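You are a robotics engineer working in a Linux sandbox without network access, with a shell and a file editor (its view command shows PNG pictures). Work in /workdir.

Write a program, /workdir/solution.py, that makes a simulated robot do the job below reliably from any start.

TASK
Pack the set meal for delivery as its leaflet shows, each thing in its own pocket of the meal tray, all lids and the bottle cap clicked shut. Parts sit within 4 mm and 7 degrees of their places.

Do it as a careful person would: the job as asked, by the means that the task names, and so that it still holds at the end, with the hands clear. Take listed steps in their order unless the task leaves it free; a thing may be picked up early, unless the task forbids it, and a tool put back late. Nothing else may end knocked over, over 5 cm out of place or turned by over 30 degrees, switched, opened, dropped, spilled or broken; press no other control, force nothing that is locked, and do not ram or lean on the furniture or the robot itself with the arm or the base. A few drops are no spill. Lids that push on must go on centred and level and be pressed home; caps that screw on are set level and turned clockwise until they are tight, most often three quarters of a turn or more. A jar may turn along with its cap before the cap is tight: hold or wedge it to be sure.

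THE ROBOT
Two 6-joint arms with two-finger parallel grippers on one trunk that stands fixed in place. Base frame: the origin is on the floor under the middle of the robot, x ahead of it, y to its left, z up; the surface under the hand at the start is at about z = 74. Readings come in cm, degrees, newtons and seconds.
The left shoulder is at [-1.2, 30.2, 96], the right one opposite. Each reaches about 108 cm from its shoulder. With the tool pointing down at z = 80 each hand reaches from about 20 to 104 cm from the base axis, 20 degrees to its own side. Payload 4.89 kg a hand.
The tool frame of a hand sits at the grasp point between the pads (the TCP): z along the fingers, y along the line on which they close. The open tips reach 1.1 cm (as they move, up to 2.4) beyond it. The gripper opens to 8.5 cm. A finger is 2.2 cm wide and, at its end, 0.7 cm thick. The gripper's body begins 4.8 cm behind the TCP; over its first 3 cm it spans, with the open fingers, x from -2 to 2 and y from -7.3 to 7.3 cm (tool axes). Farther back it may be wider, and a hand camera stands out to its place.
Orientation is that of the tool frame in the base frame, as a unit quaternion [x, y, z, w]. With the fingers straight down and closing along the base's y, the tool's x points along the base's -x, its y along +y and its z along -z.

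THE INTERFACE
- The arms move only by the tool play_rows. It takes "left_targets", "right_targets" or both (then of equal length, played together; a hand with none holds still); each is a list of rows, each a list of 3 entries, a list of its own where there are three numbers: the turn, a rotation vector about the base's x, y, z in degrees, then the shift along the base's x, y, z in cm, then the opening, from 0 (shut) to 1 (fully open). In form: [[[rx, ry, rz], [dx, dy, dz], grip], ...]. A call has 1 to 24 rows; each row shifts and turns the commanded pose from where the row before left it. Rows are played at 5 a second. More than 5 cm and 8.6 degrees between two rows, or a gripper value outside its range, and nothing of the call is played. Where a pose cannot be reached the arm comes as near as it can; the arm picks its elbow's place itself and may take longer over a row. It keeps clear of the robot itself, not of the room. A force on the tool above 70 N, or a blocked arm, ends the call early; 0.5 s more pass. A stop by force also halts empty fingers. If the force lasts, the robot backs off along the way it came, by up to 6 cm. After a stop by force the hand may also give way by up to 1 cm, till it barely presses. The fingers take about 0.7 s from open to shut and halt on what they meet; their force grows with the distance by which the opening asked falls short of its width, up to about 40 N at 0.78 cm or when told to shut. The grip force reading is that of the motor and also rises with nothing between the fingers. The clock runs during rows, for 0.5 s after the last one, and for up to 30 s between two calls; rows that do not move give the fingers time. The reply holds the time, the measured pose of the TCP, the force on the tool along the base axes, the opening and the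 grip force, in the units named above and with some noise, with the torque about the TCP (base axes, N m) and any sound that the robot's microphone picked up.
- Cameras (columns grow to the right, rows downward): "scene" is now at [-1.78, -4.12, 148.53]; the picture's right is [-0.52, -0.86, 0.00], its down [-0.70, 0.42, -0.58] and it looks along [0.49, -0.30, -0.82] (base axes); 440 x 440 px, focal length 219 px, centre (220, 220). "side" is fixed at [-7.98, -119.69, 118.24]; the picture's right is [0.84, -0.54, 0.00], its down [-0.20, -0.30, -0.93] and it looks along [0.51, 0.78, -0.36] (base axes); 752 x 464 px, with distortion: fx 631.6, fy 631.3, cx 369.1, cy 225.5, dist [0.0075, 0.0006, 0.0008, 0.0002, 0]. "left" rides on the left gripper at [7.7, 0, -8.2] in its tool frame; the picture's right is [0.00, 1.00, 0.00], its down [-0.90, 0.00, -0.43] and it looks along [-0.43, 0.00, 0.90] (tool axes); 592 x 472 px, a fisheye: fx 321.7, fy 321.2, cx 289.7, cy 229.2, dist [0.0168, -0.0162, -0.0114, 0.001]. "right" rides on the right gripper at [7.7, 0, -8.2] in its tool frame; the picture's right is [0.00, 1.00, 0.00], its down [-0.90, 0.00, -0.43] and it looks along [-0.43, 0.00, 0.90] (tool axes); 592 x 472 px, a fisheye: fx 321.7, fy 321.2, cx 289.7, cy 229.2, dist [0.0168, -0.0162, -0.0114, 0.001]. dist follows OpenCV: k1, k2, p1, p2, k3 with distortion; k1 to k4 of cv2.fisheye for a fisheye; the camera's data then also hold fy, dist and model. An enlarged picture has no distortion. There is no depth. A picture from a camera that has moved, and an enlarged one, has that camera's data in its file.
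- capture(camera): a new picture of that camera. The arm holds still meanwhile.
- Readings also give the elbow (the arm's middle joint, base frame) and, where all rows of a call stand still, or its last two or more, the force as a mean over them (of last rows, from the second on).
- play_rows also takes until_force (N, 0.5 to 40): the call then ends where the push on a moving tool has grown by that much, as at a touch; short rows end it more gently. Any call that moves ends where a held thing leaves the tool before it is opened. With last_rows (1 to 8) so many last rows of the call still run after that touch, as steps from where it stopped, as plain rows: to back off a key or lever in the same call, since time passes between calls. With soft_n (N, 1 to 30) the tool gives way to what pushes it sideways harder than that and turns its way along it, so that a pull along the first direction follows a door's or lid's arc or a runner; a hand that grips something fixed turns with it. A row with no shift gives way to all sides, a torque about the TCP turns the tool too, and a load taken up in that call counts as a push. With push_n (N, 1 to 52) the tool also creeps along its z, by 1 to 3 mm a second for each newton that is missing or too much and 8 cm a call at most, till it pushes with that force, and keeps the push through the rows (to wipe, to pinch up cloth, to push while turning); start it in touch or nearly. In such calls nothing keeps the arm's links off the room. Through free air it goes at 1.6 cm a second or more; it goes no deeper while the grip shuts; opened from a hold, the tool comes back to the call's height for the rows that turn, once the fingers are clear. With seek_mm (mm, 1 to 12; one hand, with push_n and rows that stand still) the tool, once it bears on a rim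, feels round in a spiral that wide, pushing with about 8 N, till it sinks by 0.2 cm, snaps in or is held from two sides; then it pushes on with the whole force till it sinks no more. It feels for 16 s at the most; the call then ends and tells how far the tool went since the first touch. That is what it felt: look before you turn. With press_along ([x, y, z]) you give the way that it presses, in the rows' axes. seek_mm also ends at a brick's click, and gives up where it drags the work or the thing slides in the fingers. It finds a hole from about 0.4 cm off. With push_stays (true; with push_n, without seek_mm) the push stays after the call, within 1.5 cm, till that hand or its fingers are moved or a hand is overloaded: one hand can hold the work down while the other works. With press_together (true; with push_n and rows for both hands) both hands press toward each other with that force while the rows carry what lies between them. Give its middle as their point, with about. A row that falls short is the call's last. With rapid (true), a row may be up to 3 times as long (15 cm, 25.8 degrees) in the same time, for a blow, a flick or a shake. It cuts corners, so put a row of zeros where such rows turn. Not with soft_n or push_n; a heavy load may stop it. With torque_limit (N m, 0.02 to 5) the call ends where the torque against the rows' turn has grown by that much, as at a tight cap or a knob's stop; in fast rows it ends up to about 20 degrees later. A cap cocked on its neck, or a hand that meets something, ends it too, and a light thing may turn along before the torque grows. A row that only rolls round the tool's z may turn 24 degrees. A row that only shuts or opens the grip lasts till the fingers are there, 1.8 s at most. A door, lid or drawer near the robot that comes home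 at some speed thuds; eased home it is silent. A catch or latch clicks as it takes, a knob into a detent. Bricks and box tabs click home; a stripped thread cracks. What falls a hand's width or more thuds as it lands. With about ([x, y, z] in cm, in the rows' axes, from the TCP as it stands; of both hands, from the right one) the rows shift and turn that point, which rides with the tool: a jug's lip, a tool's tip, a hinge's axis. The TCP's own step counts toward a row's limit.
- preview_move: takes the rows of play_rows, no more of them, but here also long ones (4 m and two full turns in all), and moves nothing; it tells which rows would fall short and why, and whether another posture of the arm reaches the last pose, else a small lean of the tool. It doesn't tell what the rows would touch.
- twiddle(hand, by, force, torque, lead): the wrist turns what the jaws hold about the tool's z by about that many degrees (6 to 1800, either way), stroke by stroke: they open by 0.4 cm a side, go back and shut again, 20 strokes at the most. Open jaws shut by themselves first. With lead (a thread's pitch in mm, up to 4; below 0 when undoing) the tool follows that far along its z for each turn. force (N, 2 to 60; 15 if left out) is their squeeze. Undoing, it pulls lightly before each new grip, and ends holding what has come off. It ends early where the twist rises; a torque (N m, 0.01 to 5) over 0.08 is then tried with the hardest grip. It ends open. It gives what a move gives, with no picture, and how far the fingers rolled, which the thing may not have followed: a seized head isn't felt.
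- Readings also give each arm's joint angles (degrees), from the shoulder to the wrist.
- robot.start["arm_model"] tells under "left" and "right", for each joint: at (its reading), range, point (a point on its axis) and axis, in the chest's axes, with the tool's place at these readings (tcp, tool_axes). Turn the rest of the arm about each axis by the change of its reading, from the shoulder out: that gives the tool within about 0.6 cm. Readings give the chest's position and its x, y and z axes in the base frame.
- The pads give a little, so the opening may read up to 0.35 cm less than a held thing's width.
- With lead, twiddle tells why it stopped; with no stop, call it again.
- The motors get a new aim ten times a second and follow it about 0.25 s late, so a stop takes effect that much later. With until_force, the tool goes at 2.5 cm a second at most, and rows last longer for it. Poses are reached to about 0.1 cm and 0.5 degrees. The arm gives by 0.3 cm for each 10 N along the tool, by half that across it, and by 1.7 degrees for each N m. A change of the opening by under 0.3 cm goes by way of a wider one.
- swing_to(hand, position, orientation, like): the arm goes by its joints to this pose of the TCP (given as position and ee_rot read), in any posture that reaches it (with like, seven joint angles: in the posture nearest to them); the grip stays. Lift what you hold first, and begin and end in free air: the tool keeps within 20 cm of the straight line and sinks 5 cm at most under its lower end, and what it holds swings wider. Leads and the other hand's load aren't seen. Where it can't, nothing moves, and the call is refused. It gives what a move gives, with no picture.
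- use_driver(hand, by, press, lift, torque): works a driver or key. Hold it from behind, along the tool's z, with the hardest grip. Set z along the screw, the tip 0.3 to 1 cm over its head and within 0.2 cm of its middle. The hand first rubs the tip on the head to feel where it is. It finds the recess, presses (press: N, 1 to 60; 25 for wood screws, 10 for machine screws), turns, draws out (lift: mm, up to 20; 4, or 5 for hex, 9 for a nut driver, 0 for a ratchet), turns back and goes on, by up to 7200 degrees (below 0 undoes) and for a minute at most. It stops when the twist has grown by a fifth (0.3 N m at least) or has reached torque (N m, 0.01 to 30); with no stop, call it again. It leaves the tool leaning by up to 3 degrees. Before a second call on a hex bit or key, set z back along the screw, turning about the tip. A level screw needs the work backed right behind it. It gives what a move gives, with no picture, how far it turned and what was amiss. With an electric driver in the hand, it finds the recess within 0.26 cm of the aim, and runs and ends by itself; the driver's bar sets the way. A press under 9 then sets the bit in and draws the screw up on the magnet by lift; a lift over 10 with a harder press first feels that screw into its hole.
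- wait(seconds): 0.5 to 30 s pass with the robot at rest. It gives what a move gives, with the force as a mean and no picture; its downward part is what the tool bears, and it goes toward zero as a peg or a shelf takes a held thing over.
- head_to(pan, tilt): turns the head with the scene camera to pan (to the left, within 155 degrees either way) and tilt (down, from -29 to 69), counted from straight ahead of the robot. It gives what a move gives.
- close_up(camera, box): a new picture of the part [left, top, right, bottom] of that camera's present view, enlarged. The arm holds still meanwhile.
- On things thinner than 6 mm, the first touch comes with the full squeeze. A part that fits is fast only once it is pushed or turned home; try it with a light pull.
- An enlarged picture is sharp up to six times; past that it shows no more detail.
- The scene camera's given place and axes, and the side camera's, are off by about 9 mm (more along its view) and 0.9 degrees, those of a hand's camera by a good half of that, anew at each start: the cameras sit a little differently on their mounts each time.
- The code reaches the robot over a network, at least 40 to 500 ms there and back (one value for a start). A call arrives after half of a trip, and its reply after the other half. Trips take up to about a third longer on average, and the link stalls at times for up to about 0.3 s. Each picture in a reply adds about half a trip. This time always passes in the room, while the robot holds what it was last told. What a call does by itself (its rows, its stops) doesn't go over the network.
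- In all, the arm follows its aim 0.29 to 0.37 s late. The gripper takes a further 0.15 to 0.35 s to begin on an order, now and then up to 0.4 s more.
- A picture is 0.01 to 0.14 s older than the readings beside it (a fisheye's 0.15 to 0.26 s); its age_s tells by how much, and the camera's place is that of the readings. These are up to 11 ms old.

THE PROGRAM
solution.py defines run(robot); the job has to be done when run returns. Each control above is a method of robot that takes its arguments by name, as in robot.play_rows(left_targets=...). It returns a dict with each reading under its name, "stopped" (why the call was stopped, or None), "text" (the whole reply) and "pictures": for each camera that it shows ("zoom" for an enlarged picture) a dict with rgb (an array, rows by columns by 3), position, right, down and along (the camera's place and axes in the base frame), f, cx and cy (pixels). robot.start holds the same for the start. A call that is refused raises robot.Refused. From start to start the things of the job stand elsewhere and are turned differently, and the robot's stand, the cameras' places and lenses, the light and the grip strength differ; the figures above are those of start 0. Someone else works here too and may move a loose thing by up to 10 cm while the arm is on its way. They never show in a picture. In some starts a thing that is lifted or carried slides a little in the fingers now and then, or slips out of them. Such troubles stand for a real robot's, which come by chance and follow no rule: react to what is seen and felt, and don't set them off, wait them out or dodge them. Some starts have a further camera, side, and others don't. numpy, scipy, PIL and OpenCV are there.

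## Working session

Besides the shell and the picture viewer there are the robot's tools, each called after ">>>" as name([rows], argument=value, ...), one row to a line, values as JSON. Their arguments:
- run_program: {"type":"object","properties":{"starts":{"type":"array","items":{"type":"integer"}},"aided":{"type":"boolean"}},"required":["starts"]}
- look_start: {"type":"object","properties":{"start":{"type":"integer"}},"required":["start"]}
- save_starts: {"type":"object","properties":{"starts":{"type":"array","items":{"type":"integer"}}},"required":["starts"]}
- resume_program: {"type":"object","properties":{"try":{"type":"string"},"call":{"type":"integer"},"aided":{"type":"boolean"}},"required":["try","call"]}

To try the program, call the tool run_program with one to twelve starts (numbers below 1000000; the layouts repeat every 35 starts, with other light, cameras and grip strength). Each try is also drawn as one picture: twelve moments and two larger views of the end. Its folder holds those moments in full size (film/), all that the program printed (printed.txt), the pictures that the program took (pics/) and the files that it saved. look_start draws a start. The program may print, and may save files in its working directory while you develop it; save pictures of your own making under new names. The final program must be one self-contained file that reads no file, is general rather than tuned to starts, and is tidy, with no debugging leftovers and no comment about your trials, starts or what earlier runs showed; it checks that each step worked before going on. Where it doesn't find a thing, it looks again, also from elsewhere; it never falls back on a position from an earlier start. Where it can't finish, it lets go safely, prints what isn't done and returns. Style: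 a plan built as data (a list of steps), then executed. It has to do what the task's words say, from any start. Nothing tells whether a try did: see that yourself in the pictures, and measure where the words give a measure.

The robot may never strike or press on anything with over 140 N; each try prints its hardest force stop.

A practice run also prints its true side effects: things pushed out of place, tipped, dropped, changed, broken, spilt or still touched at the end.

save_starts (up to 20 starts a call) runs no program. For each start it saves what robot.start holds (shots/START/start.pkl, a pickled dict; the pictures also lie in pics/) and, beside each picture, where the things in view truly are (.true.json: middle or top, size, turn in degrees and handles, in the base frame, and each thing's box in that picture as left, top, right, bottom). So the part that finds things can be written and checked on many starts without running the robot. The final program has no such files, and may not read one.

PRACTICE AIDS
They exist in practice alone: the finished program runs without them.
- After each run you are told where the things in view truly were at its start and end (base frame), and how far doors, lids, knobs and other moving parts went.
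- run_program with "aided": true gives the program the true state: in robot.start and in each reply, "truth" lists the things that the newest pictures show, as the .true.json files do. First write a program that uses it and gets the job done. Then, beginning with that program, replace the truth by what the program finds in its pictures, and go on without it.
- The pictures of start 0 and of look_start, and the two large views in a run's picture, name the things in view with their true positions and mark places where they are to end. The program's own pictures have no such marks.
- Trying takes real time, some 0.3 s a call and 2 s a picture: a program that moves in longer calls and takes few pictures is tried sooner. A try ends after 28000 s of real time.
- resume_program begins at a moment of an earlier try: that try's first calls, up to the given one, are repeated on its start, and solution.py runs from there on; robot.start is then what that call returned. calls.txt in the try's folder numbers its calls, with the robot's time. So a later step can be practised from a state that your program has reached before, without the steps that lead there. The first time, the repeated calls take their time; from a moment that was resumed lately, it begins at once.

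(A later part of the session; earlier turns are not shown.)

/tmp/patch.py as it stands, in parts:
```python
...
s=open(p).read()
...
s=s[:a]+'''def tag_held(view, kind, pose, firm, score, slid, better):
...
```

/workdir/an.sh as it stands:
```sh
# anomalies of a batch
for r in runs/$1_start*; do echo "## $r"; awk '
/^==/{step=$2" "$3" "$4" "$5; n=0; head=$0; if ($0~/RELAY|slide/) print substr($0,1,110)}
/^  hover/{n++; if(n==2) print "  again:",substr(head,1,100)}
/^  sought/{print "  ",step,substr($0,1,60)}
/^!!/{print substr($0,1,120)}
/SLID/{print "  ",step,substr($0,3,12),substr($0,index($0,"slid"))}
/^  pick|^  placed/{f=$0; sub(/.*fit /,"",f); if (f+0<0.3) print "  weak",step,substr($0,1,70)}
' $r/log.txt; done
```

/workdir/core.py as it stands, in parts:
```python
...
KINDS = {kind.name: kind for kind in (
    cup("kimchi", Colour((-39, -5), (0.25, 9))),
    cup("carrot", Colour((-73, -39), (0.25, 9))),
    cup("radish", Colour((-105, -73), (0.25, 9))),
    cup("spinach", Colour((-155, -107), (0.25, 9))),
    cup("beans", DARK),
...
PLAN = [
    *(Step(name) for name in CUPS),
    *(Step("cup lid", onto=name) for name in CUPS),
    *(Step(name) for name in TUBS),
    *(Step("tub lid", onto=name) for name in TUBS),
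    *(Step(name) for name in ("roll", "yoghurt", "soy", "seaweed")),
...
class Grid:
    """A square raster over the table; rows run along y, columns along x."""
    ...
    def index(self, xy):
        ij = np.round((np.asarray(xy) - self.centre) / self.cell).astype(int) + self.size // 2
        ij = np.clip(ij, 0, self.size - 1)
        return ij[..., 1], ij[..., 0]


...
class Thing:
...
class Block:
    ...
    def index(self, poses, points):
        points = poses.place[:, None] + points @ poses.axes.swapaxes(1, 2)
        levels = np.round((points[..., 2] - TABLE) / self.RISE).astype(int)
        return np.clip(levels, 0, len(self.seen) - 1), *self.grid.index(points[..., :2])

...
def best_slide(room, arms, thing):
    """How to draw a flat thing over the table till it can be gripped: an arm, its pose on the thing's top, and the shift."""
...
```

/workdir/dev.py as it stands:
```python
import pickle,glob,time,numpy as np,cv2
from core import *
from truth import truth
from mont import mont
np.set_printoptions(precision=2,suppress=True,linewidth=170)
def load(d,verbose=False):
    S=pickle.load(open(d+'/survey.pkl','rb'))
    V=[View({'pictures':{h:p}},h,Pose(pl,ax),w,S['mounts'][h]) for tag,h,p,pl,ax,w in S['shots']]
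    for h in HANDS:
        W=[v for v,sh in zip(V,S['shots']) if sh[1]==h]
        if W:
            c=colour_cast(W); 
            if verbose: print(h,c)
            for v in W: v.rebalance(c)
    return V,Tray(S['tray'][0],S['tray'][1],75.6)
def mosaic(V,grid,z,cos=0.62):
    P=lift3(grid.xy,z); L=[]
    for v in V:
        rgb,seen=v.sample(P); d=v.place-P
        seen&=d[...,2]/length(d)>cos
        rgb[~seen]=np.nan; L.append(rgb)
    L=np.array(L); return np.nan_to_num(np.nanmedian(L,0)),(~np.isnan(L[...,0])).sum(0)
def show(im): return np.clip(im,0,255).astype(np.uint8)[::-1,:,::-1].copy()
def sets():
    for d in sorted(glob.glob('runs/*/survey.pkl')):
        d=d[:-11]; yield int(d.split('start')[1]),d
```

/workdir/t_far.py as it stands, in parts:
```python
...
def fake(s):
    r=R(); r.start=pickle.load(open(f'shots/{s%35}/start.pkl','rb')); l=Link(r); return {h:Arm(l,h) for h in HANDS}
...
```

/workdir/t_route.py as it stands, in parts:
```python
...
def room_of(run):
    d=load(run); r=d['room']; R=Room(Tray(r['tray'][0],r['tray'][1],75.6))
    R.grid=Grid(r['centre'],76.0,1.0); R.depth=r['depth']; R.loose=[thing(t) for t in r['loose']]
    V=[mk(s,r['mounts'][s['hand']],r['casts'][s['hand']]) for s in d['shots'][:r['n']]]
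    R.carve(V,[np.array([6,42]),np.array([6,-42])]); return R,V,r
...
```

>>> run_program(starts=[115,73,74,76,77,78], aided=true)

```text
start 115: the program ran to its end; ended at 777 s after 375 calls; force stops 0; side effects: none; picture: runs/020_start115/film.png
truly, at the start (base frame, cm): meal tray middle [65.4, 7.1, 74.8], turned 44.0 degrees; kimchi cup middle [62.1, 42.4, 75.9], turned -97.0 degrees; pickled radish cup middle [40.1, 7.0, 75.9], turned 121.0 degrees; spinach cup middle [54.9, 50.1, 75.9], turned 31.0 degrees; braised bean cup middle [46.8, 18.0, 75.9], turned -58.0 degrees; carrot salad cup middle [37.1, 15.7, 75.9], turned -42.0 degrees; rice tub middle [105.4, 4.4, 75.9], turned -64.0 degrees; rolled omelette tub middle [90.0, -28.0, 75.9], turned 144.0 degrees; foil rice roll middle [76.0, -21.8, 75.9], turned 60.0 degrees; yoghurt drink middle [44.4, 43.6, 77.7], turned -163.0 degrees; soy sauce bottle middle [30.5, 18.6, 76.5], turned -77.0 degrees; seaweed packet middle [85.1, -35.0, 76.2], turned -83.0 degrees; cutlery box middle [97.8, -3.5, 75.1], turned -40.0 degrees; round lid middle [55.9, 22.8, 74.5], turned -50.0 degrees; round lid middle [63.3, 31.3, 74.5], turned 123.0 degrees; round lid middle [53.7, 34.6, 74.5], turned -78.0 degrees
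truly, at the end (base frame, cm): meal tray middle [65.3, 7.1, 74.8], turned 44.0 degrees; kimchi cup middle [51.3, 6.0, 76.3], turned -132.0 degrees; pickled radish cup middle [56.6, 11.0, 76.3], turned 134.0 degrees; spinach cup middle [61.7, 15.9, 76.3], turned -15.0 degrees; braised bean cup middle [66.9, 21.0, 76.3], turned -54.0 degrees; carrot salad cup middle [72.7, 16.2, 76.3], turned -25.0 degrees; rice tub middle [105.4, 4.4, 75.9], turned -64.0 degrees; rolled omelette tub middle [66.2, 9.7, 76.3], turned -136.0 degrees; foil rice roll middle [63.8, -2.0, 76.3], turned 43.0 degrees; yoghurt drink middle [71.6, 5.5, 78.1], turned 160.0 degrees; soy sauce bottle middle [74.9, 8.8, 76.9], turned -33.0 degrees; seaweed packet middle [78.4, 11.4, 76.6], turned 43.0 degrees; cutlery box middle [70.4, -2.6, 75.5], turned 44.0 degrees; round lid middle [66.9, 21.0, 77.9], turned -46.0 degrees; round lid middle [72.7, 16.2, 77.9], turned 121.0 degrees; round lid middle [61.7, 15.9, 77.9], turned -103.0 degrees
rice into its pocket: the rice is out of reach
rice into its pocket: the rice is out of reach
Not done: rice into its pocket, tub lid onto rice
real 1158 s cpu 61 s, 88 pictures, 287 calls troubles 2

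start 73: the program ran to its end; ended at 750 s after 401 calls; force stops 0; side effects: none; picture: runs/020_start73/film.png
truly, at the start (base frame, cm): meal tray middle [48.9, -49.3, 74.8], turned -90.0 degrees; kimchi cup middle [64.7, -8.8, 75.9], turned 168.0 degrees; pickled radish cup middle [29.2, -35.6, 75.9], turned 129.0 degrees; spinach cup middle [38.5, -18.0, 75.9], turned 150.0 degrees; braised bean cup middle [38.4, -28.0, 75.9], turned -168.0 degrees; carrot salad cup middle [31.2, -26.1, 75.9], turned 0.0 degrees; rice tub middle [52.6, -71.9, 75.9], turned -79.0 degrees; rolled omelette tub middle [42.7, -85.3, 75.9], turned 87.0 degrees; foil rice roll middle [28.5, -66.5, 75.9], turned -75.0 degrees; yoghurt drink middle [39.5, -7.8, 77.7], turned -155.0 degrees; soy sauce bottle middle [28.2, -47.5, 76.5], turned 162.0 degrees; seaweed packet middle [33.3, -80.9, 76.2], turned 86.0 degrees; cutlery box middle [75.8, -78.1, 75.1], turned 30.0 degrees; round lid middle [47.4, -28.8, 74.5], turned -73.0 degrees; round lid middle [61.8, -28.2, 74.5], turned -103.0 degrees; round lid middle [61.6, -18.6, 74.5], turned 114.0 degrees
truly, at the end (base frame, cm): meal tray middle [49.0, -49.4, 74.8], turned -90.0 degrees; kimchi cup middle [58.0, -38.6, 76.3], turned 138.0 degrees; pickled radish cup middle [58.0, -45.8, 76.3], turned 119.0 degrees; spinach cup middle [57.9, -53.0, 76.3], turned 100.0 degrees; braised bean cup middle [57.9, -60.4, 76.3], turned 162.0 degrees; carrot salad cup middle [50.2, -61.0, 76.3], turned -52.0 degrees; rice tub middle [50.4, -40.4, 76.3], turned -90.0 degrees; rolled omelette tub middle [50.3, -52.1, 76.3], turned 89.0 degrees; foil rice roll middle [43.6, -42.2, 76.3], turned -90.0 degrees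; yoghurt drink middle [43.5, -52.9, 78.1], turned 134.0 degrees; soy sauce bottle middle [43.5, -57.5, 76.9], turned 142.0 degrees; seaweed packet middle [42.9, -61.9, 76.6], turned 90.0 degrees; cutlery box middle [38.5, -46.3, 75.5], turned -90.0 degrees; round lid middle [58.0, -45.8, 77.9], turned -94.0 degrees; round lid middle [57.9, -60.4, 77.9], turned -132.0 degrees; round lid middle [50.2, -61.0, 77.9], turned 63.0 degrees
tub lid onto omelette: the tub lid would not go home
The meal is packed.
real 1145 s cpu 50 s, 85 pictures, 316 calls troubles 2

start 74: the program ran to its end; ended at 894 s after 449 calls; force stops 0; side effects: none; picture: runs/020_start74/film.png
truly, at the start (base frame, cm): meal tray middle [73.9, -4.0, 74.8], turned -95.0 degrees; kimchi cup middle [65.7, 26.3, 75.9], turned -90.0 degrees; pickled radish cup middle [53.4, 7.8, 75.9], turned -88.0 degrees; spinach cup middle [55.6, 35.5, 75.9], turned 46.0 degrees; braised bean cup middle [64.8, 17.7, 75.9], turned -95.0 degrees; carrot salad cup middle [56.9, 21.6, 75.9], turned 120.0 degrees; rice tub middle [76.0, -29.4, 75.9], turned -88.0 degrees; rolled omelette tub middle [100.0, -33.6, 75.9], turned -147.0 degrees; foil rice roll middle [56.7, -32.8, 75.9], turned -105.0 degrees; yoghurt drink middle [91.2, 30.9, 77.7], turned -42.0 degrees; soy sauce bottle middle [57.4, 28.2, 76.5], turned -179.0 degrees; seaweed packet middle [65.3, -41.6, 76.2], turned -122.0 degrees; cutlery box middle [85.4, -33.2, 75.1], turned -100.0 degrees; round lid middle [74.5, 22.8, 74.5], turned 48.0 degrees; round lid middle [84.9, 16.7, 74.5], turned 89.0 degrees; round lid middle [83.4, 28.6, 74.5], turned -81.0 degrees
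truly, at the end (base frame, cm): meal tray middle [74.0, -4.0, 74.8], turned -95.0 degrees; kimchi cup middle [83.8, 5.9, 76.3], turned -105.0 degrees; pickled radish cup middle [83.4, -1.1, 76.3], turned -108.0 degrees; spinach cup middle [82.7, -8.3, 76.3], turned 131.0 degrees; braised bean cup middle [82.0, -15.5, 76.3], turned -130.0 degrees; carrot salad cup middle [74.3, -15.8, 76.3], turned 115.0 degrees; rice tub middle [76.2, 4.8, 76.3], turned 85.0 degrees; rolled omelette tub middle [75.0, -6.7, 76.3], turned 85.0 degrees; foil rice roll middle [69.2, 3.7, 76.3], turned -95.0 degrees; yoghurt drink middle [68.2, -7.0, 78.1], turned -62.0 degrees; soy sauce bottle middle [67.9, -11.7, 76.9], turned 106.0 degrees; seaweed packet middle [67.0, -15.8, 76.6], turned -96.0 degrees; cutlery box middle [63.8, -0.1, 75.5], turned -95.0 degrees; round lid middle [82.7, -8.3, 77.9], turned 143.0 degrees; round lid middle [74.3, -15.8, 77.9], turned 65.0 degrees; round lid middle [82.0, -15.5, 77.9], turned 25.0 degrees
radish into its pocket: the radish was not where it had been
tub lid onto omelette: the tub lid would not go home
soy into its pocket: the soy was not where it had been
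The meal is packed.
real 1263 s cpu 59 s, 100 pictures, 349 calls troubles 4

start 76: the program ran to its end; ended at 723 s after 381 calls; force stops 0; side effects: none; picture: runs/020_start76/film.png
truly, at the start (base frame, cm): meal tray middle [52.5, -41.8, 74.8], turned -3.0 degrees; kimchi cup middle [32.8, -34.4, 75.9], turned -92.0 degrees; pickled radish cup middle [33.2, -21.5, 75.9], turned 34.0 degrees; spinach cup middle [37.5, -10.1, 75.9], turned -135.0 degrees; braised bean cup middle [43.3, -23.5, 75.9], turned 79.0 degrees; carrot salad cup middle [53.7, -24.3, 75.9], turned -92.0 degrees; rice tub middle [54.8, -62.3, 75.9], turned -75.0 degrees; rolled omelette tub middle [46.8, -74.4, 75.9], turned -88.0 degrees; foil rice roll middle [39.4, -68.2, 75.9], turned -93.0 degrees; yoghurt drink middle [74.4, -1.1, 77.7], turned 154.0 degrees; soy sauce bottle middle [61.4, -24.2, 76.5], turned 161.0 degrees; seaweed packet middle [32.8, -80.0, 76.2], turned 143.0 degrees; cutlery box middle [62.6, -71.2, 75.1], turned -97.0 degrees; round lid middle [46.4, -13.5, 74.5], turned -92.0 degrees; round lid middle [68.2, -17.6, 74.5], turned -86.0 degrees; round lid middle [62.2, -9.0, 74.5], turned 68.0 degrees
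truly, at the end (base frame, cm): meal tray middle [52.5, -41.8, 74.8], turned -3.0 degrees; kimchi cup middle [42.1, -32.5, 76.3], turned -84.0 degrees; pickled radish cup middle [49.4, -32.7, 76.3], turned 21.0 degrees; spinach cup middle [56.5, -33.1, 76.3], turned -168.0 degrees; braised bean cup middle [63.7, -33.3, 76.3], turned 55.0 degrees; carrot salad cup middle [64.2, -41.1, 76.3], turned -115.0 degrees; rice tub middle [43.6, -40.1, 76.3], turned -2.0 degrees; rolled omelette tub middle [55.2, -40.5, 76.3], turned -2.0 degrees; foil rice roll middle [45.0, -47.0, 76.3], turned -2.0 degrees; yoghurt drink middle [55.8, -47.5, 78.1], turned 115.0 degrees; soy sauce bottle middle [60.6, -47.6, 76.9], turned 139.0 degrees; seaweed packet middle [64.8, -48.5, 76.6], turned 177.0 degrees; cutlery box middle [49.1, -52.3, 75.5], turned -3.0 degrees; round lid middle [42.1, -32.5, 77.9], turned -115.0 degrees; round lid middle [63.7, -33.3, 77.9], turned -99.0 degrees; round lid middle [56.5, -33.1, 77.9], turned 45.0 degrees
beans into its pocket: the beans was not where it had been
yoghurt into its pocket: the yoghurt slipped out of the fingers
The meal is packed.
real 1092 s cpu 61 s, 86 pictures, 295 calls troubles 3

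start 77: the program ran to its end; ended at 754 s after 365 calls; force stops 0; side effects: none; picture: runs/020_start77/film.png
truly, at the start (base frame, cm): meal tray middle [56.7, 2.6, 74.8], turned -93.0 degrees; kimchi cup middle [50.7, 31.3, 75.9], turned -90.0 degrees; pickled radish cup middle [40.0, 23.5, 75.9], turned 140.0 degrees; spinach cup middle [60.6, 26.0, 75.9], turned 10.0 degrees; braised bean cup middle [52.1, 24.1, 75.9], turned 16.0 degrees; carrot salad cup middle [40.4, 31.4, 75.9], turned -88.0 degrees; rice tub middle [60.8, -22.6, 75.9], turned -97.0 degrees; rolled omelette tub middle [50.9, -38.5, 75.9], turned -85.0 degrees; foil rice roll middle [39.7, -22.1, 75.9], turned -82.0 degrees; yoghurt drink middle [66.3, 37.3, 77.7], turned -148.0 degrees; soy sauce bottle middle [40.3, 40.7, 76.5], turned -138.0 degrees; seaweed packet middle [43.4, -32.7, 76.2], turned -92.0 degrees; cutlery box middle [82.9, -28.1, 75.1], turned 176.0 degrees; round lid middle [37.9, 14.3, 74.5], turned 148.0 degrees; round lid middle [68.1, 22.8, 74.5], turned -90.0 degrees; round lid middle [77.9, 32.8, 74.5], turned -111.0 degrees
truly, at the end (base frame, cm): meal tray middle [56.7, 2.6, 74.8], turned -93.0 degrees; kimchi cup middle [66.2, 12.9, 76.3], turned -72.0 degrees; pickled radish cup middle [66.0, 5.9, 76.3], turned 119.0 degrees; spinach cup middle [65.4, -1.3, 76.3], turned -12.0 degrees; braised bean cup middle [65.2, -8.7, 76.3], turned -7.0 degrees; carrot salad cup middle [57.6, -9.1, 76.3], turned -116.0 degrees; rice tub middle [58.6, 11.6, 76.3], turned -93.0 degrees; rolled omelette tub middle [57.9, 0.0, 76.3], turned 87.0 degrees; foil rice roll middle [51.8, 10.2, 76.3], turned -93.0 degrees; yoghurt drink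 middle [51.1, -0.6, 78.1], turned 170.0 degrees; soy sauce bottle middle [50.9, -5.2, 76.9], turned 141.0 degrees; seaweed packet middle [50.0, -9.4, 76.6], turned -94.0 degrees; cutlery box middle [46.4, 6.2, 75.5], turned -93.0 degrees; round lid middle [66.0, 5.9, 77.9], turned 148.0 degrees; round lid middle [65.2, -8.7, 77.9], turned -112.0 degrees; round lid middle [57.6, -9.1, 77.9], turned -143.0 degrees
The meal is packed.
real 1102 s cpu 41 s, 80 pictures, 285 calls troubles 0

start 78: the program ran to its end; ended at 1060 s after 449 calls; force stops 0; side effects: none; picture: runs/020_start78/film.png
truly, at the start (base frame, cm): meal tray middle [46.4, -43.0, 74.8], turned -86.0 degrees; kimchi cup middle [41.2, -13.3, 75.9], turned -86.0 degrees; pickled radish cup middle [30.7, -21.4, 75.9], turned 112.0 degrees; spinach cup middle [49.9, -13.9, 75.9], turned -97.0 degrees; braised bean cup middle [39.0, -21.3, 75.9], turned 86.0 degrees; carrot salad cup middle [31.7, -11.1, 75.9], turned -97.0 degrees; rice tub middle [49.4, -66.4, 75.9], turned -86.0 degrees; rolled omelette tub middle [39.7, -82.8, 75.9], turned -91.0 degrees; foil rice roll middle [31.8, -67.5, 75.9], turned 57.0 degrees; yoghurt drink middle [67.6, -10.7, 77.7], turned -45.0 degrees; soy sauce bottle middle [34.0, -4.2, 76.5], turned 135.0 degrees; seaweed packet middle [29.3, -49.5, 76.2], turned 0.0 degrees; cutlery box middle [60.6, -77.8, 75.1], turned 95.0 degrees; round lid middle [53.7, -21.9, 74.5], turned -103.0 degrees; round lid middle [75.4, -13.1, 74.5], turned 79.0 degrees; round lid middle [63.8, -19.7, 74.5], turned -107.0 degrees
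truly, at the end (base frame, cm): meal tray middle [46.5, -43.0, 74.8], turned -87.0 degrees; kimchi cup middle [54.9, -31.6, 76.3], turned -112.0 degrees; pickled radish cup middle [55.4, -38.8, 76.3], turned 86.0 degrees; spinach cup middle [55.6, -46.0, 76.3], turned -134.0 degrees; braised bean cup middle [56.2, -53.1, 76.3], turned 50.0 degrees; carrot salad cup middle [48.6, -54.6, 76.3], turned -163.0 degrees; rice tub middle [47.2, -33.8, 76.3], turned -86.0 degrees; rolled omelette tub middle [48.0, -45.5, 76.3], turned -87.0 degrees; foil rice roll middle [40.8, -36.2, 76.3], turned 94.0 degrees; yoghurt drink middle [41.4, -46.8, 78.1], turned -91.0 degrees; soy sauce bottle middle [41.5, -51.4, 76.9], turned 28.0 degrees; seaweed packet middle [41.2, -55.8, 76.6], turned -86.0 degrees; cutlery box middle [36.0, -40.7, 75.5], turned 94.0 degrees; round lid middle [54.9, -31.6, 77.9], turned -119.0 degrees; round lid middle [48.6, -54.6, 77.9], turned -127.0 degrees; round lid middle [55.6, -46.0, 77.9], turned -135.0 degrees
radish into its pocket: the radish slipped out of the fingers
tub lid onto omelette: the tub lid would not go home
The meal is packed.
real 1357 s cpu 67 s, 96 pictures, 353 calls troubles 4
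```

```bash
cd /workdir && sh an.sh 020 | cut -c1-130
```

```text
## runs/020_start115
   cup lid onto carrot   sought [-0.02  0.13 -0.07] yaw 1.21 F [-0.46 -0.06  7.75] 
!! the rice is out of reach
== cutlery into its pocket RELAY right lean 40 turn 12 [0.78 0.17 3.83] cost 5.82 t 615.2
!! the rice is out of reach
## runs/020_start73
   tub lid onto omelette held #55 [-0 slid [ 0.02 -0.02 -0.01  0.    1.8  -0.29] 0.44 w 5.9 SLID
  again: == tub lid onto omelette  right lean 0 turn -180 [0.   0.   2.06] cost 0.80 t 452.6
   tub lid onto omelette held #57 [-0 slid [-0.12  0.04  0.12  0.    0.32  0.04] 0.41 w 5.9 SLID
!! the tub lid would not go home [ 50.18 -51.92  81.29] 5.9
!! the tub lid would not go home
## runs/020_start74
  weak radish into its pocket   pick #24 [55.76  9.55] [2.42 1.68] 0.0 fit 0.06 
!! the radish was not where it had been
  again: == tub lid onto rice  right lean 0 turn -180 [0.   0.   2.06] cost 0.98 t 541.0
   tub lid onto omelette held #66 [-0 slid [ 0.04  0.06 -0.08  0.06 -0.42 -0.41] 0.46 w 5.86 SLID
  again: == tub lid onto omelette  right lean 8 turn -180 [-0.13  0.    2.2 ] cost 1.51 t 577.4
!! the tub lid would not go home [74.98 -6.34 81.34] 5.86
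!! the tub lid would not go home
  weak soy into its pocket   pick #84 [57.32 28.27] [0.22 0.15] 0.0 fit 0.29 | truth [ 0.08 -0.07
!! the soy was not where it had been
  weak seaweed into its pocket   placed #93 [ 66.95 -15.76] [ 0.15 -0.02] -1.58 fit 0.28 | truth [ 0.
   cutlery into its pocket held #98 [-0 slid [-0.03  0.06  0.23  0.    0.37 -0.29] 0.69 w 2.39 SLID
## runs/020_start76
  weak beans into its pocket   pick #24 [ 45.37 -25.04] [ 1.95 -1.65] 0.0 fit 0.05 
!! the beans was not where it had been
  again: == tub lid onto omelette  right lean 15 turn 0 [1.36 0.   2.28] cost 2.25 t 455.5
!! the yoghurt slipped out of the fingers [ 56.53 -19.3   80.73] 0.01
!! the yoghurt slipped out of the fingers
## runs/020_start77
   carrot into its pocket held #33 [ 0 slid [ 0.05  0.03  0.11 -0.   -0.1  -0.  ] 0.51 w 5.08 SLID
   cup lid onto radish held #39 [-0 slid [ 0.02  0.05 -0.05 -0.   -0.16  0.  ] 0.54 w 5.63 SLID
   seaweed into its pocket   sought [-0.19  0.15 -0.  ] yaw 0.15 F [-1.44 -0.5   7.7 ] 
   cutlery into its pocket held #78 [ 0 slid [ 0.12 -0.03 -0.09  0.    0.06 -0.1 ] 0.74 w 2.38 SLID
## runs/020_start78
!! the radish slipped out of the fingers [ 51.79 -39.12  81.47] 0.02
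!! the radish slipped out of the fingers
   radish into its pocket held #27 [-0 slid [ 0.04 -0.07 -0.06 -0.    0.05  0.  ] 0.45 w 5.01 SLID
   cup lid onto radish held #42 [-0 slid [-0.04 -0.06 -0.05 -0.    0.06  0.  ] 0.52 w 5.7 SLID
   tub lid onto rice held #60 [ 0 slid [-0.09  0.02  0.54 -0.   -1.79  0.  ] 0.38 w 5.88 SLID
  again: == tub lid onto rice  right lean 8 turn -180 [-0.13  0.    2.2 ] cost 1.14 t 631.2
   tub lid onto omelette held #66 [ 0 slid [ 0.06  0.01  0.26  0.    0.41 -0.02] 0.42 w 5.85 SLID
   tub lid onto omelette held #67 [-0 slid [-0.04  0.05  0.11  0.    0.27 -0.15] 0.4 w 5.85 SLID
  again: == tub lid onto omelette  right lean 0 turn -180 [0.   0.   2.06] cost 1.13 t 693.3
   tub lid onto omelette held #68 [ 0 slid [ 0.04 -0.04 -0.13  0.   -0.32  0.2 ] 0.43 w 5.85 SLID
!! the tub lid would not go home [ 47.96 -45.69  81.46] 5.85
!! the tub lid would not go home
  weak tub lid onto omelette   placed #77 [ 48.   -45.18] [-0.01  0.38] -0.38 fit 0.23 
```

View /workdir/runs/020_start115/film.png

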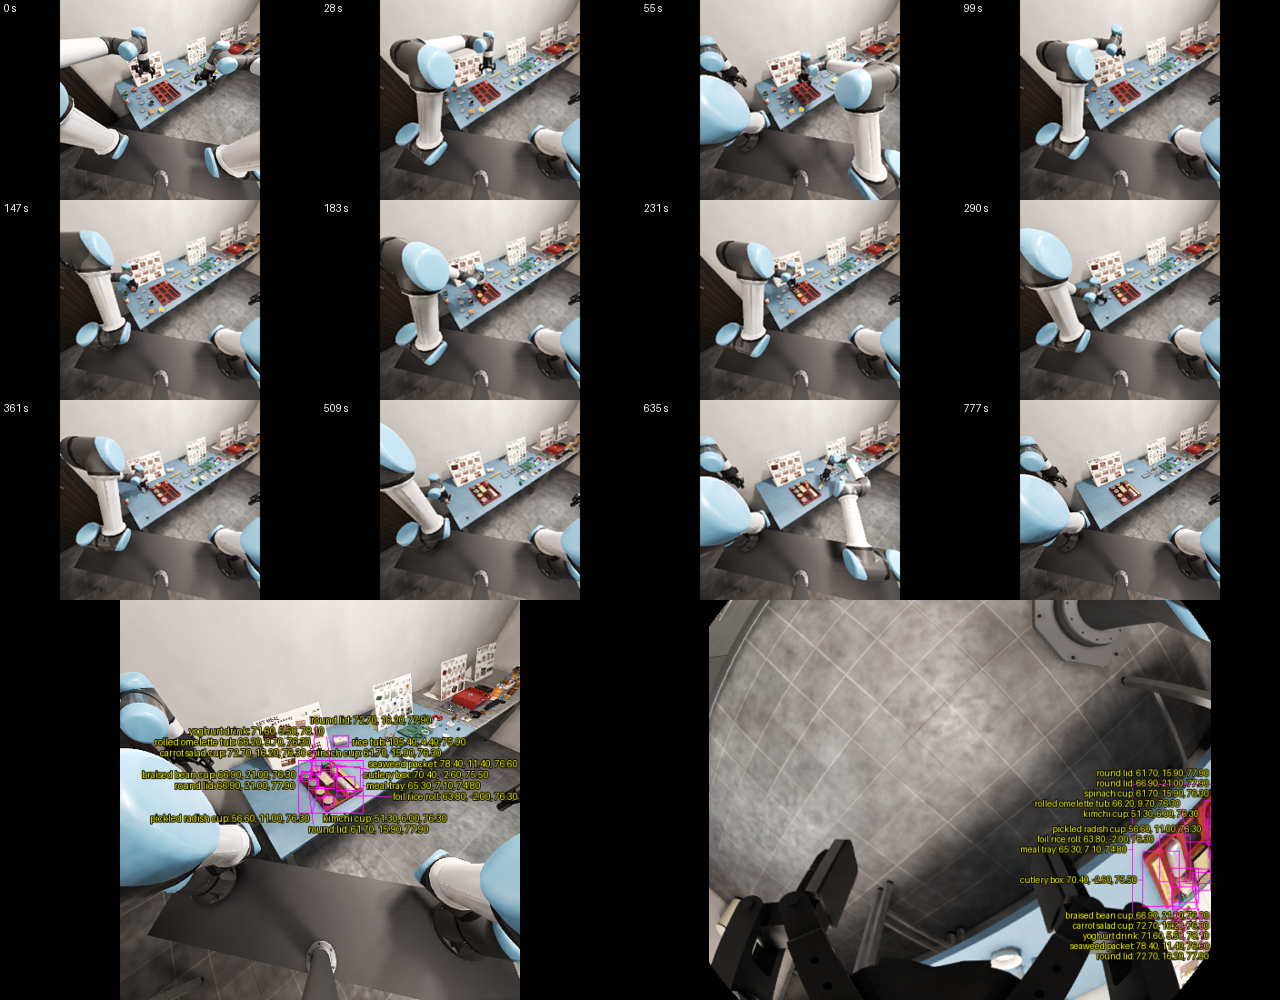

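```bash
cd /workdir && tail -25 runs/020_start115/log.txt | cut -c1-220; cat t_far5.py t_route.py t_far.py | head -80
```

```text
  pick #67 [ 77.41 -11.23] [0.19 0.15] 0.0 fit 0.66 
  gripped 1.83 1.75 [ 0.21 -0.08  0.28] [0.05 0.1  0.09]
  held #68 [-0.04  0.05  0.    0.    0.    0.  ] 0.63 slid [-0.03  0.05 -0.01 -0.   -0.52  0.  ] 0.64 w 1.83 
  below #68 [75.02  8.81] [-0.04 -0.04] 0.0 fit 0.53 | truth [-0.12 -0.01]  tilt 0 z 74.4
  tray [-0.   -0.02] -0.0 0.59 82
  hover [0.02 0.04 1.31] yaw 0.02 F [0.3 0.2 0.6] T [0.0, 0.0, -0.01] clicks 6
     > 611.5  ['heard: snap']
  lowered [ 0.03  0.09 -0.01] yaw 0.02 F [-1.  -0.8  9. ] T [-0.03, 0.06, -0.02] clicks 7
  placed #69 [75.01  8.87] [-0.04  0.05] 0.0 fit 0.37 
== cutlery into its pocket RELAY right lean 40 turn 12 [0.78 0.17 3.83] cost 5.82 t 615.2
  pick #70 [97.81 -3.42] [-0.17  0.2 ] -1.13 fit 0.69 | truth [-0.01 -0.08] 0.1 tilt 0 z 74.0
  gripped 2.38 2.4 [ 0.15 -0.46  1.14] [ 0.02 -0.04  0.03]
  set down at [82.9 -2.4] 30.0
== cutlery into its pocket  right lean 0 turn 0 [0.   0.   3.68] cost 2.14 t 646.0
  pick #71 [82.94 -2.35] [0.04 0.05] 0.05 fit 0.7 | truth [-0.04 -0.05] -0.0 tilt 0 z 74.0
  gripped 2.37 2.4 [0.07 0.04 0.26] [-0.02 -0.04  0.02]
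  held #72 [-0.03  0.1   0.    0.   -0.    0.09] 0.69 slid [-0.03  0.1  -0.02  0.    0.06  0.09] 0.69 w 2.37 
      truth held [0.05 0.12 0.02] tilt 0
  tray [-0.02 -0.  ] 0.05 0.96 135
  hover [-0.04  0.02  1.47] yaw -0.19 F [0.6 0.6 0.2] T [-0.03, -0.01, 0.01] clicks 7
  lowered [ 0.02 -0.01  0.  ] yaw -0.19 F [-0.1  0.3  1.1] T [-0.04, 0.03, 0.03] clicks 7
  placed #73 [70.44 -2.58] [ 0.03 -0.05] -0.17 fit 0.78 | truth [-0.04 -0.02] 0.4 tilt 0 z 74.4
spotted [('rice', [105.3, 4.3], 0.84), ('tub lid', [99.3, -17.4], 0.76)] lacking []
!! the rice is out of reach
real 1158 s cpu 61 s, 88 pictures, 287 calls
from dev import *
from t_far import fake
A=list(fake(10).values())
for a in A: a.calibrated=True
for f in ('/tmp/room10.pkl','/tmp/room10b.pkl'):
  R=pickle.load(open(f,'rb'))
  t=[t for t in R.loose if t.kind.name=='rice'][0]; k=t.kind
  t0=time.time()
  try: r=best_slide(R,A,t); print(r[0].hand,r[1].place,r[1].yaw,r[1].lean,r[2])
  except Trouble as e: print(e)
  print(time.time()-t0)
import sys, time, pickle
from sh import *
from dev import mosaic, show
from t_far import fake
np.set_printoptions(precision=1,suppress=True,linewidth=170)
def room_of(run):
    d=load(run); r=d['room']; R=Room(Tray(r['tray'][0],r['tray'][1],75.6))
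    R.grid=Grid(r['centre'],76.0,1.0); R.depth=r['depth']; R.loose=[thing(t) for t in r['loose']]
    V=[mk(s,r['mounts'][s['hand']],r['casts'][s['hand']]) for s in d['shots'][:r['n']]]
    R.carve(V,[np.array([6,42]),np.array([6,-42])]); return R,V,r
def put(arm,pose,width):
    arm.link.reading=dict(arm.link.reading); rd=arm.link.reading
    rd[arm.hand+'_position']=pose.place; rd[arm.hand+'_ee_rot']=Rotation.from_matrix(pose.axes).as_quat(); rd[arm.hand+'_opening']=width
if __name__=='__main__':
  run=sys.argv[1]; R,V,r=room_of(run); A=list(fake(int(run.split('start')[1])).values())
  for a in A: a.calibrated=r['cal'].get(a.hand)
  g=Grid(R.grid.centre,58,0.125); im=np.ascontiguousarray(np.clip(mosaic(V,g,75)[0],0,255).astype(np.uint8))
  H=R.heights[R.grid.index(g.xy)]; im[(H>0)&(H<26)&((np.indices(H.shape).sum(0)%4)==0)]=(255,0,255)
  P=Packer.__new__(Packer); P.room=R
  for step in PLAN:
    seat=R.seat(step); T=[t for t in R.loose if t.kind is seat.kind]
    G=[x for x in (best_grasp(R,A,t,seat) for t in T) if x]
    if not G: R.loose.remove(T[0]); R.done.append(step); continue
    x=min(G,key=lambda x:x.cost); a=x.arm; a.load=None; a.opening=x.opening
    t0=time.time(); w0=route(R,a,(x.thing.pose@x.pose).raised(x.rise)); t1=time.time()
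    put(a,x.thing.pose@x.pose,x.span); R.loose.remove(x.thing); a.load=Load(seat.kind,x.pose.inverse(),x.span); a.opening=0
    goal=P.lookout(a,best_release(R,a,a.load,seat)[0]@x.pose)
    t2=time.time(); w=route(R,a,goal); t3=time.time()
    feet=np.array([(p@a.load.pose).place for p in w]); gaps=R.clearance(a,Pose.stack(w),x.span,a.load)
    print('%-8s %s n %d/%d rows %d t %.2f %.2f mingap %.1f'%(step.kind,a.hand[0],len(w0),len(w),len(a.rows_through(w)),t1-t0,t3-t2,gaps[1:].min()),' '.join('%.0f'%h for h in feet[:,2]-74))
    for p,q in zip(feet,feet[1:]):
        h=np.clip((p[2]-75)/6,0,1); f=lambda p: tuple(int(v) for v in g.index(p[:2])[::-1])
        cv2.line(im,f(p),f(q),(int(255*h),int(255*(1-h)),0),2)
    put(a,goal,x.span); a.load=None; R.done.append(step)
  cv2.imwrite('/tmp/a.png',show(im))
from dev import *
class R: pass
def fake(s):
    r=R(); r.start=pickle.load(open(f'shots/{s%35}/start.pkl','rb')); l=Link(r); return {h:Arm(l,h) for h in HANDS}
if __name__=='__main__':
    from t_find import NM
    A=fake(0); a=A['right']; print(a.base,a.upper,a.fore,a.wrist_step,a.tool_length,a.offset)
    items=[]
    for s in range(20):
        for t in truth(s):
            if t['name'] in NM:
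                k=KINDS[NM[t['name']]]; items.append((s,k,np.array(t['centre'][:2]),t['yaw']+(90 if k.name=='seaweed' else 0)))
    for s,d in sets():
        F=pickle.load(open(d+'/found.pkl','rb'))
        for x in [x for x in F if x.kind.name=='tub lid'][:2]: items.append((s,x.kind,x.xy,x.yaw))
    for s,k,xy,yaw in sorted(items,key=lambda i:i[0]):
        r=min(length(xy-a.base[:2]) for a in A.values())
        if r<91: continue
        o=''
        for al in (0,15,30):
            best=None
            for lean in (0,10,20,30,35,40,45,50,55):
                room=-99
                for a in A.values():
                  for y0 in ((yaw,yaw+180) if k.width else range(0,360,15)):
                    for sg in (-1,1):
                      for off in ((0,k.length/2-1.5,1.5-k.length/2) if k.width else (0,)):
                        P=Pose.of([0,0,0],y0+sg*al,lean)
                        tip=lift3(xy+off*heading(y0),74+k.hold+1.1*np.sin(np.radians(lean)))
                        P.place=tip-tip_reach(k.width or k.length)*P.axes[:,2]
                        rm,roll=a.posture(P.place,P.axes)[:2]
                        if abs(roll)<172: room=max(room,rm)
                if room>0.3: best=lean;break
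            o+=' a%d: %s (%.1f)'%(al,best,room)
```

```bash
cd /workdir && cat > t_far7.py <<'E'
from t_route import *
R,V,r=room_of('020_start115'); A=list(fake(10).values())
for a in A: a.calibrated=r['cal'].get(a.hand)
print(r['cal'])
R.loose=[t for t in R.loose if t.kind.name=='rice']+[Thing(KINDS['tub lid'],np.array([99.3,-17.4]),0,74)]
t=R.loose[0]; print(t.xy,t.yaw)
for done in ([], [s for s in PLAN if 'rice' not in (s.kind,s.onto)]):
    R.done=done
    try: x=best_slide(R,A,t); print(x[0].hand,x[1].place,x[1].yaw,x[1].lean,x[2])
    except Trouble as e: print(e)
g=Grid(np.array([90.,5]),32,0.08); im=np.ascontiguousarray(np.clip(mosaic(V,g,75)[0],0,255).astype(np.uint8))
H=R.heights[R.grid.index(g.xy)]; im[(H>0)&((np.indices(H.shape).sum(0)%6)==0)]=(255,0,255)
cv2.imwrite('/tmp/a.png',show(im))
print(R.heights[R.grid.index(Grid(np.array([100.,6]),14,2).xy)].astype(int).T[::-1,::-1])
E
OPENBLAS_NUM_THREADS=1 python t_far7.py
```

```text
{'left': True, 'right': True}
[105.5   4.4] 114.0
left [101.9   6.6  80.1] -160.0 53.99999999999999 [-12.  -6.   0.]
the rice is out of reach
[[ 0  0  0  0  0  0  0  0  0  0  0  0  0  0  0]
 [ 0  0  0  0  0  0  0  0  0  0  0  0  0  0  0]
 [ 0  0  0  0  0  0  0  0  0  0  0  0  0  0  0]
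 [ 5  0  0  0  0  0  0  0  0  0  0  0  0  0  0]
 [26  0  0  0  0  0  0  0  0  0  0  0  0  0  0]
 [26 26  0  0  0  0  0  0  0  0  0  0  0  0  0]
 [26 26 17  0  0  0  0  0  0  0  0  0  0  0  0]
 [26 26 20 15  0  0  0  0  0  0  0  0  0  0  0]
 [26 26 22 17  3  0  0  0  0  0  0  0  0  0  0]
 [26 26 24 20  4  0  0  0  0  0  0  0  0  0  0]
 [26 26 26  6  0  0  0  0  0  0  0  0  0  0  0]
 [26 26 26  0  0  0  0  0  0  0  0  0  0  0  0]
 [26 26  0  0  0  0  0  0  0  0  0  0  0  0  0]
 [26  0  0  0  0  0  0  0  0  0  0  0  0  0  0]
 [ 0  0  0  0  0  0  0  0  0  0  0  0  0  0  0]]
```

View /tmp/a.png

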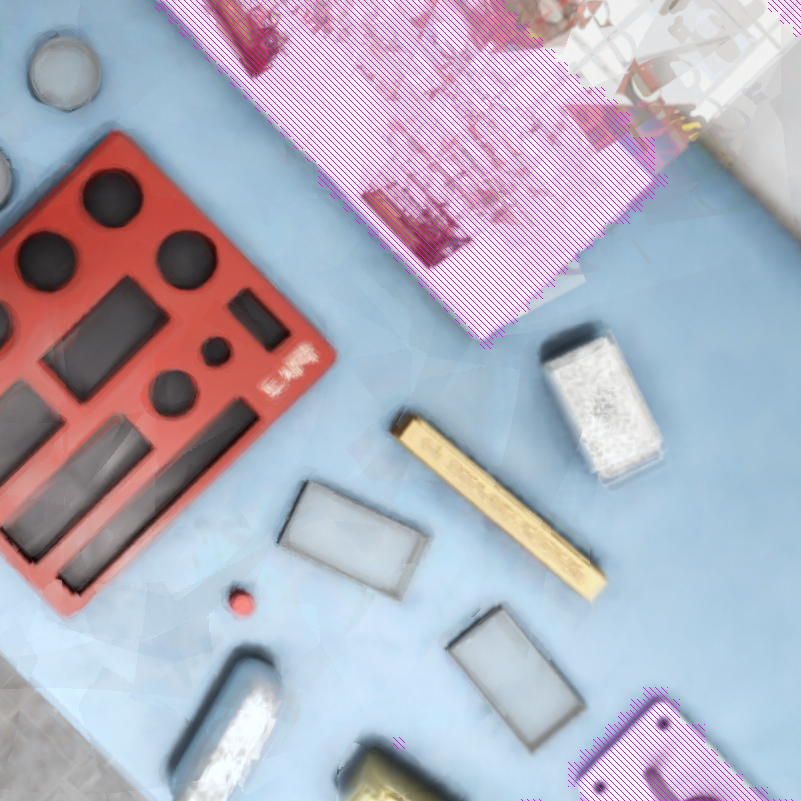

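```bash
cd /workdir && for s in 73 74 78; do echo "#### $s"; awk '/^== tub lid onto omelette/{p=1} /^== roll/{p=0} p' runs/020_start$s/log.txt | grep -vE '^     >|^  tray|fallen|spotted' | sed 's/yaw \(-*[0-9.]*\) F/y\1 F/' | cut -c1-150; done
```

```text
#### 73
== tub lid onto omelette  right lean 0 turn -180 [0.   0.   2.06] cost 0.80 t 452.6
  pick #54 [ 55.47 -87.99] [ 0.14 -0.04] -1.44 fit 0.48 
  gripped 5.9 5.88 [0.08 0.2  0.02] [ 0.01  0.03 -0.01]
  held #55 [-0.06 -0.01  0.    0.    0.    0.15] 0.35 slid [ 0.02 -0.02 -0.01  0.    1.8  -0.29] 0.44 w 5.9 SLID
  below #55 [ 50.2 -52.2] [-0.04 -0.1 ] 0.04 fit 0.55 | truth [0.  0.1] 0.3 tilt 0 z 74.4
  hover [-0.03  0.02  1.08] y-0.03 F [ 0.1 -0.4 -0.1] T [0.0, 0.01, 0.02] clicks 6
  lowered [-0.03  0.03  0.87] y-0.04 F [ 0.6 -0.6 -0.8] T [-0.01, 0.05, 0.0] clicks 6
  held #56 [ 0.02  0.   -0.    0.    0.    0.08] 0.43 slid [ 0.02  0.01  0.01  0.   -0.01  0.07] 0.44 w 5.9 
  below #56 [ 50.21 -52.23] [ 0.   -0.13] -0.1 fit 0.6 | truth [-0.01  0.13] -0.5 tilt 0 z 74.4
  hover [0.06 0.03 1.08] y-0.52 F [ 0.5  0.5 -0.1] T [-0.01, 0.02, 0.04] clicks 6
  lowered [0.1  0.03 0.84] y-0.52 F [-0.1  0.1  0. ] T [0.0, -0.01, 0.01] clicks 6
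  held #57 [-0.1   0.    0.    0.   -0.    0.03] 0.28 slid [-0.12  0.04  0.12  0.    0.32  0.04] 0.41 w 5.9 SLID
  below #57 [ 50.23 -52.24] [-0.02 -0.14] -0.12 fit 0.6 | truth [0.07 0.14] -0.5 tilt 0 z 74.4
  hover [-0.03 -0.05  1.03] y-0.14 F [-0.1  0.1 -0.3] T [0.02, -0.01, -0.01] clicks 6
  lowered [-0.03  0.01  0.68] y-0.14 F [-0.5 -0.1  1. ] T [0.08, -0.03, -0.01] clicks 6
  held #58 [-0.    0.01  0.    0.    0.    0.01] 0.38 slid [ 0.05 -0.05 -0.19 -0.    0.03 -0.02] 0.42 w 5.9 
  below #58 [ 50.22 -52.24] [-0.05 -0.11] -0.08 fit 0.6 | truth [-0.02  0.14] -0.5 tilt 0 z 74.4
  hover [0.06 0.03 1.05] y-0.01 F [0.  0.3 0.1] T [0.05, 0.01, 0.0] clicks 6
  lowered [0.06 0.06 0.64] y-0.17 F [1.6 0.8 0.5] T [0.02, -0.02, -0.01] clicks 6
!! the tub lid would not go home [ 50.18 -51.92  81.29] 5.9
  set down at [ 50.8 -71.7] 0.0
!! the tub lid would not go home
== tub lid onto omelette  right lean 0 turn 0 [0.   0.   2.06] cost 0.75 t 546.3
  pick #64 [ 50.54 -71.77] [ 0.02 -0.06] 0.14 fit 0.51 
  gripped 5.85 5.88 [ 0.   -0.1   0.11] [ 0.11 -0.   -0.05]
  held #65 [-0.16 -0.   -0.   -0.   -0.    0.07] 0.36 slid [-0.08 -0.01  0.01  0.01  1.75 -0.33] 0.41 w 5.85 
  below #65 [ 50.22 -52.22] [-0.03 -0.11] -0.1 fit 0.63 | truth [0.08 0.12] -0.5 tilt 0 z 74.4
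  hover [ 0.02 -0.03  1.1 ] y-0.22 F [-0.5 -0.9 -0.6] T [-0.01, -0.01, -0.02] clicks 6
  lowered [ 0.01  0.02 -0.01] y-0.22 F [-0.3  0.1  1.1] T [-0.02, 0.02, 0.02] clicks 7
  placed #66 [ 50.23 -52.22] [-0.01 -0.11] -0.34 fit 0.42 
#### 74
== tub lid onto omelette  right lean 8 turn -180 [-0.13  0.    2.2 ] cost 1.51 t 577.4
  pick #65 [ 65.77 -29.69] [-0.07 -0.05] 1.3 fit 0.4 
  gripped 5.86 5.88 [-0.09  0.03  0.09] [ 0.03 -0.08 -0.05]
  held #66 [-0.1   0.05 -0.01  0.03 -0.   -0.24] 0.38 slid [ 0.04  0.06 -0.08  0.06 -0.42 -0.41] 0.46 w 5.86 SLID
  below #66 [74.95 -6.58] [-0.11  0.04] -0.29 fit 0.45 | truth [ 0.05 -0.12] -0.3 tilt 0 z 74.4
  hover [-0.03  0.05  1.13] y0.05 F [-0.2 -0.3  0.7] T [0.02, -0.01, 0.01] clicks 6
  lowered [-0.02  0.06  0.79] y-0.12 F [-0.6  0.3  1.7] T [-0.1, 0.05, -0.01] clicks 6
  held #67 [ 0.    0.02  0.    0.   -0.   -0.01] 0.48 slid [-0.02  0.02  0.02 -0.   -0.01  0.  ] 0.49 w 5.86 
  below #67 [74.95 -6.59] [-0.05  0.02] -0.26 fit 0.43 | truth [ 0.05 -0.11] -0.3 tilt 0 z 74.4
  hover [-0.01 -0.03  1.13] y-0.12 F [0.5 0.3 0.2] T [-0.01, 0.01, 0.01] clicks 6
  lowered [-0.    0.    0.78] y-0.22 F [0.6 0.4 1.9] T [-0.11, 0.05, 0.01] clicks 6
  held #68 [ 0.04 -0.01  0.01 -0.01  0.    0.06] 0.52 slid [ 0.02 -0.01  0.01 -0.01  0.11  0.06] 0.52 w 5.86 
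  below #68 [74.96 -6.61] [-0.05 -0.01] -0.21 fit 0.45 | truth [ 0.04 -0.09] -0.3 tilt 0 z 74.4
  hover [-0.    0.01  1.17] y0.24 F [ 0.7  0.4 -1. ] T [-0.02, -0.04, 0.01] clicks 6
  lowered [0.01 0.03 0.87] y0.23 F [ 0.4 -0.2  1.3] T [0.1, 0.01, 0.0] clicks 6
  held #69 [-0.01 -0.02 -0.    0.01 -0.   -0.06] 0.48 slid [-0.02 -0.02  0.01  0.01 -0.15 -0.05] 0.49 w 5.86 
  below #69 [74.95 -6.55] [-0.07  0.08] -0.25 fit 0.48 | truth [ 0.05 -0.05] -0.3 tilt 0 z 74.4
  hover [ 0.03 -0.04  1.12] y-0.14 F [ 0.3 -0.2  0.4] T [0.01, -0.03, -0.03] clicks 6
  lowered [ 0.04 -0.06  0.85] y-0.14 F [0.5 0.4 0.6] T [-0.02, 0.0, 0.01] clicks 6
!! the tub lid would not go home [74.98 -6.34 81.34] 5.86
  set down at [ 76.  -26.2] 0.0
!! the tub lid would not go home
== tub lid onto omelette  right lean 0 turn -180 [0.   0.   2.06] cost 0.86 t 655.0
  pick #75 [ 76.   -26.12] [ 0.02 -0.01] -0.05 fit 0.49 
  gripped 5.91 5.88 [ 0.06 -0.04  1.6 ] [ 0.01 -0.08 -0.02]
  held #76 [-0.13  0.04 -0.    0.   -0.   -0.  ] 0.48 slid [-0.12  0.05 -0.02  0.    0.15 -0.02] 0.49 w 5.91 
  below #76 [74.96 -6.58] [-0.05  0.01] -0.29 fit 0.55 | truth [ 0.04 -0.02] -0.3 tilt 0 z 74.4
  hover [-0.03 -0.03  1.08] y-0.04 F [ 0.4  0.  -0.4] T [-0.01, 0.02, -0.02] clicks 6
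  lowered [-0.   -0.09  0.01] y-0.04 F [0.4 1.3 1.4] T [0.02, -0.03, 0.04] clicks 7
  placed #77 [74.91 -6.64] [-0.12 -0.02] -0.34 fit 0.42 
#### 78
== tub lid onto omelette  right lean 0 turn -180 [0.   0.   2.06] cost 1.13 t 693.3
  pick #65 [ 53.62 -80.74] [-0.09 -0.21] -0.86 fit 0.42 
  gripped 5.85 5.88 [-0.06  0.24  0.12] [-0.04 -0.09 -0.04]
  held #66 [ 0.1  -0.09  0.   -0.   -0.    0.15] 0.21 slid [ 0.06  0.01  0.26  0.    0.41 -0.02] 0.42 w 5.85 SLID
  below #66 [ 48.04 -45.51] [0.03 0.05] -0.13 fit 0.56 | truth [-0.04  0.11] -0.3 tilt 0 z 74.4
  hover [0.02 0.01 1.15] y0.00 F [ 0.  -0.2 -0.3] T [0.01, 0.01, 0.0] clicks 6
  lowered [ 0.01 -0.04  0.87] y0.00 F [ 0.3 -1.   2.5] T [0.09, 0.01, 0.02] clicks 6
  held #67 [-0.03  0.01 -0.    0.   -0.   -0.17] 0.29 slid [-0.04  0.05  0.11  0.    0.27 -0.15] 0.4 w 5.85 SLID
  below #67 [ 48.05 -45.53] [0.03 0.02] -0.18 fit 0.49 | truth [-0.05  0.13] -0.2 tilt 0 z 74.4
  hover [ 0.01 -0.    1.1 ] y0.05 F [0.6 0.3 0.6] T [-0.02, 0.02, 0.02] clicks 6
  lowered [ 0.06 -0.02  0.69] y0.21 F [ 0.6 -0.4 -0.9] T [0.01, -0.01, -0.03] clicks 6
  held #68 [ 0.02  0.01 -0.    0.    0.    0.15] 0.32 slid [ 0.04 -0.04 -0.13  0.   -0.32  0.2 ] 0.43 w 5.85 SLID
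  below #68 [ 48.07 -45.6 ] [ 0.06 -0.05] -0.16 fit 0.58 | truth [-0.07  0.1 ] -0.2 tilt 0 z 74.4
  hover [-0.02  0.    1.08] y0.03 F [ 0.7 -0.7 -0.2] T [-0.02, 0.0, 0.0] clicks 6
  lowered [0.02 0.07 0.89] y0.03 F [-0.9  0.6  0.8] T [0.06, 0.02, 0.0] clicks 6
  held #69 [ 0.01  0.03  0.    0.    0.   -0.03] 0.39 slid [ 0.02  0.02 -0.04  0.    0.02 -0.  ] 0.43 w 5.85 
  below #69 [ 48.06 -45.61] [ 0.03 -0.07] -0.15 fit 0.52 | truth [-0.06  0.11] -0.2 tilt 0 z 74.4
  hover [-0.03 -0.04  1.07] y-0.03 F [ 1.3 -0.2 -0.1] T [0.01, -0.03, 0.0] clicks 6
  lowered [-0.01 -0.06  0.83] y0.13 F [0.2 1.2 0.5] T [0.04, 0.0, -0.01] clicks 6
!! the tub lid would not go home [ 47.96 -45.69  81.46] 5.85
  set down at [ 48.  -64.7] 0.0
!! the tub lid would not go home
== tub lid onto omelette  right lean 0 turn -180 [0.   0.   2.06] cost 0.69 t 800.0
  pick #75 [ 47.89 -64.73] [ 0.01 -0.08] -359.8 fit 0.47 
  gripped 5.88 5.88 [-0.07  0.1   0.11] [-0.01  0.1   0.07]
  held #76 [-0.05  0.03 -0.    0.   -0.   -0.14] 0.35 slid [-0.01  0.02 -0.07 -0.    0.49 -0.07] 0.4 w 5.88 
  below #76 [ 48.07 -45.65] [ 0.04 -0.1 ] -0.19 fit 0.49 | truth [-0.07  0.15] -0.2 tilt 0 z 74.4
  hover [-0.01  0.02  1.14] y-0.01 F [ 0.3 -0.1 -0.1] T [-0.02, -0.02, 0.0] clicks 6
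  lowered [-0.03  0.01 -0.  ] y-0.01 F [-0.3 -0.1  1.1] T [0.01, 0.03, -0.01] clicks 7
  placed #77 [ 48.   -45.18] [-0.01  0.38] -0.38 fit 0.23 
```

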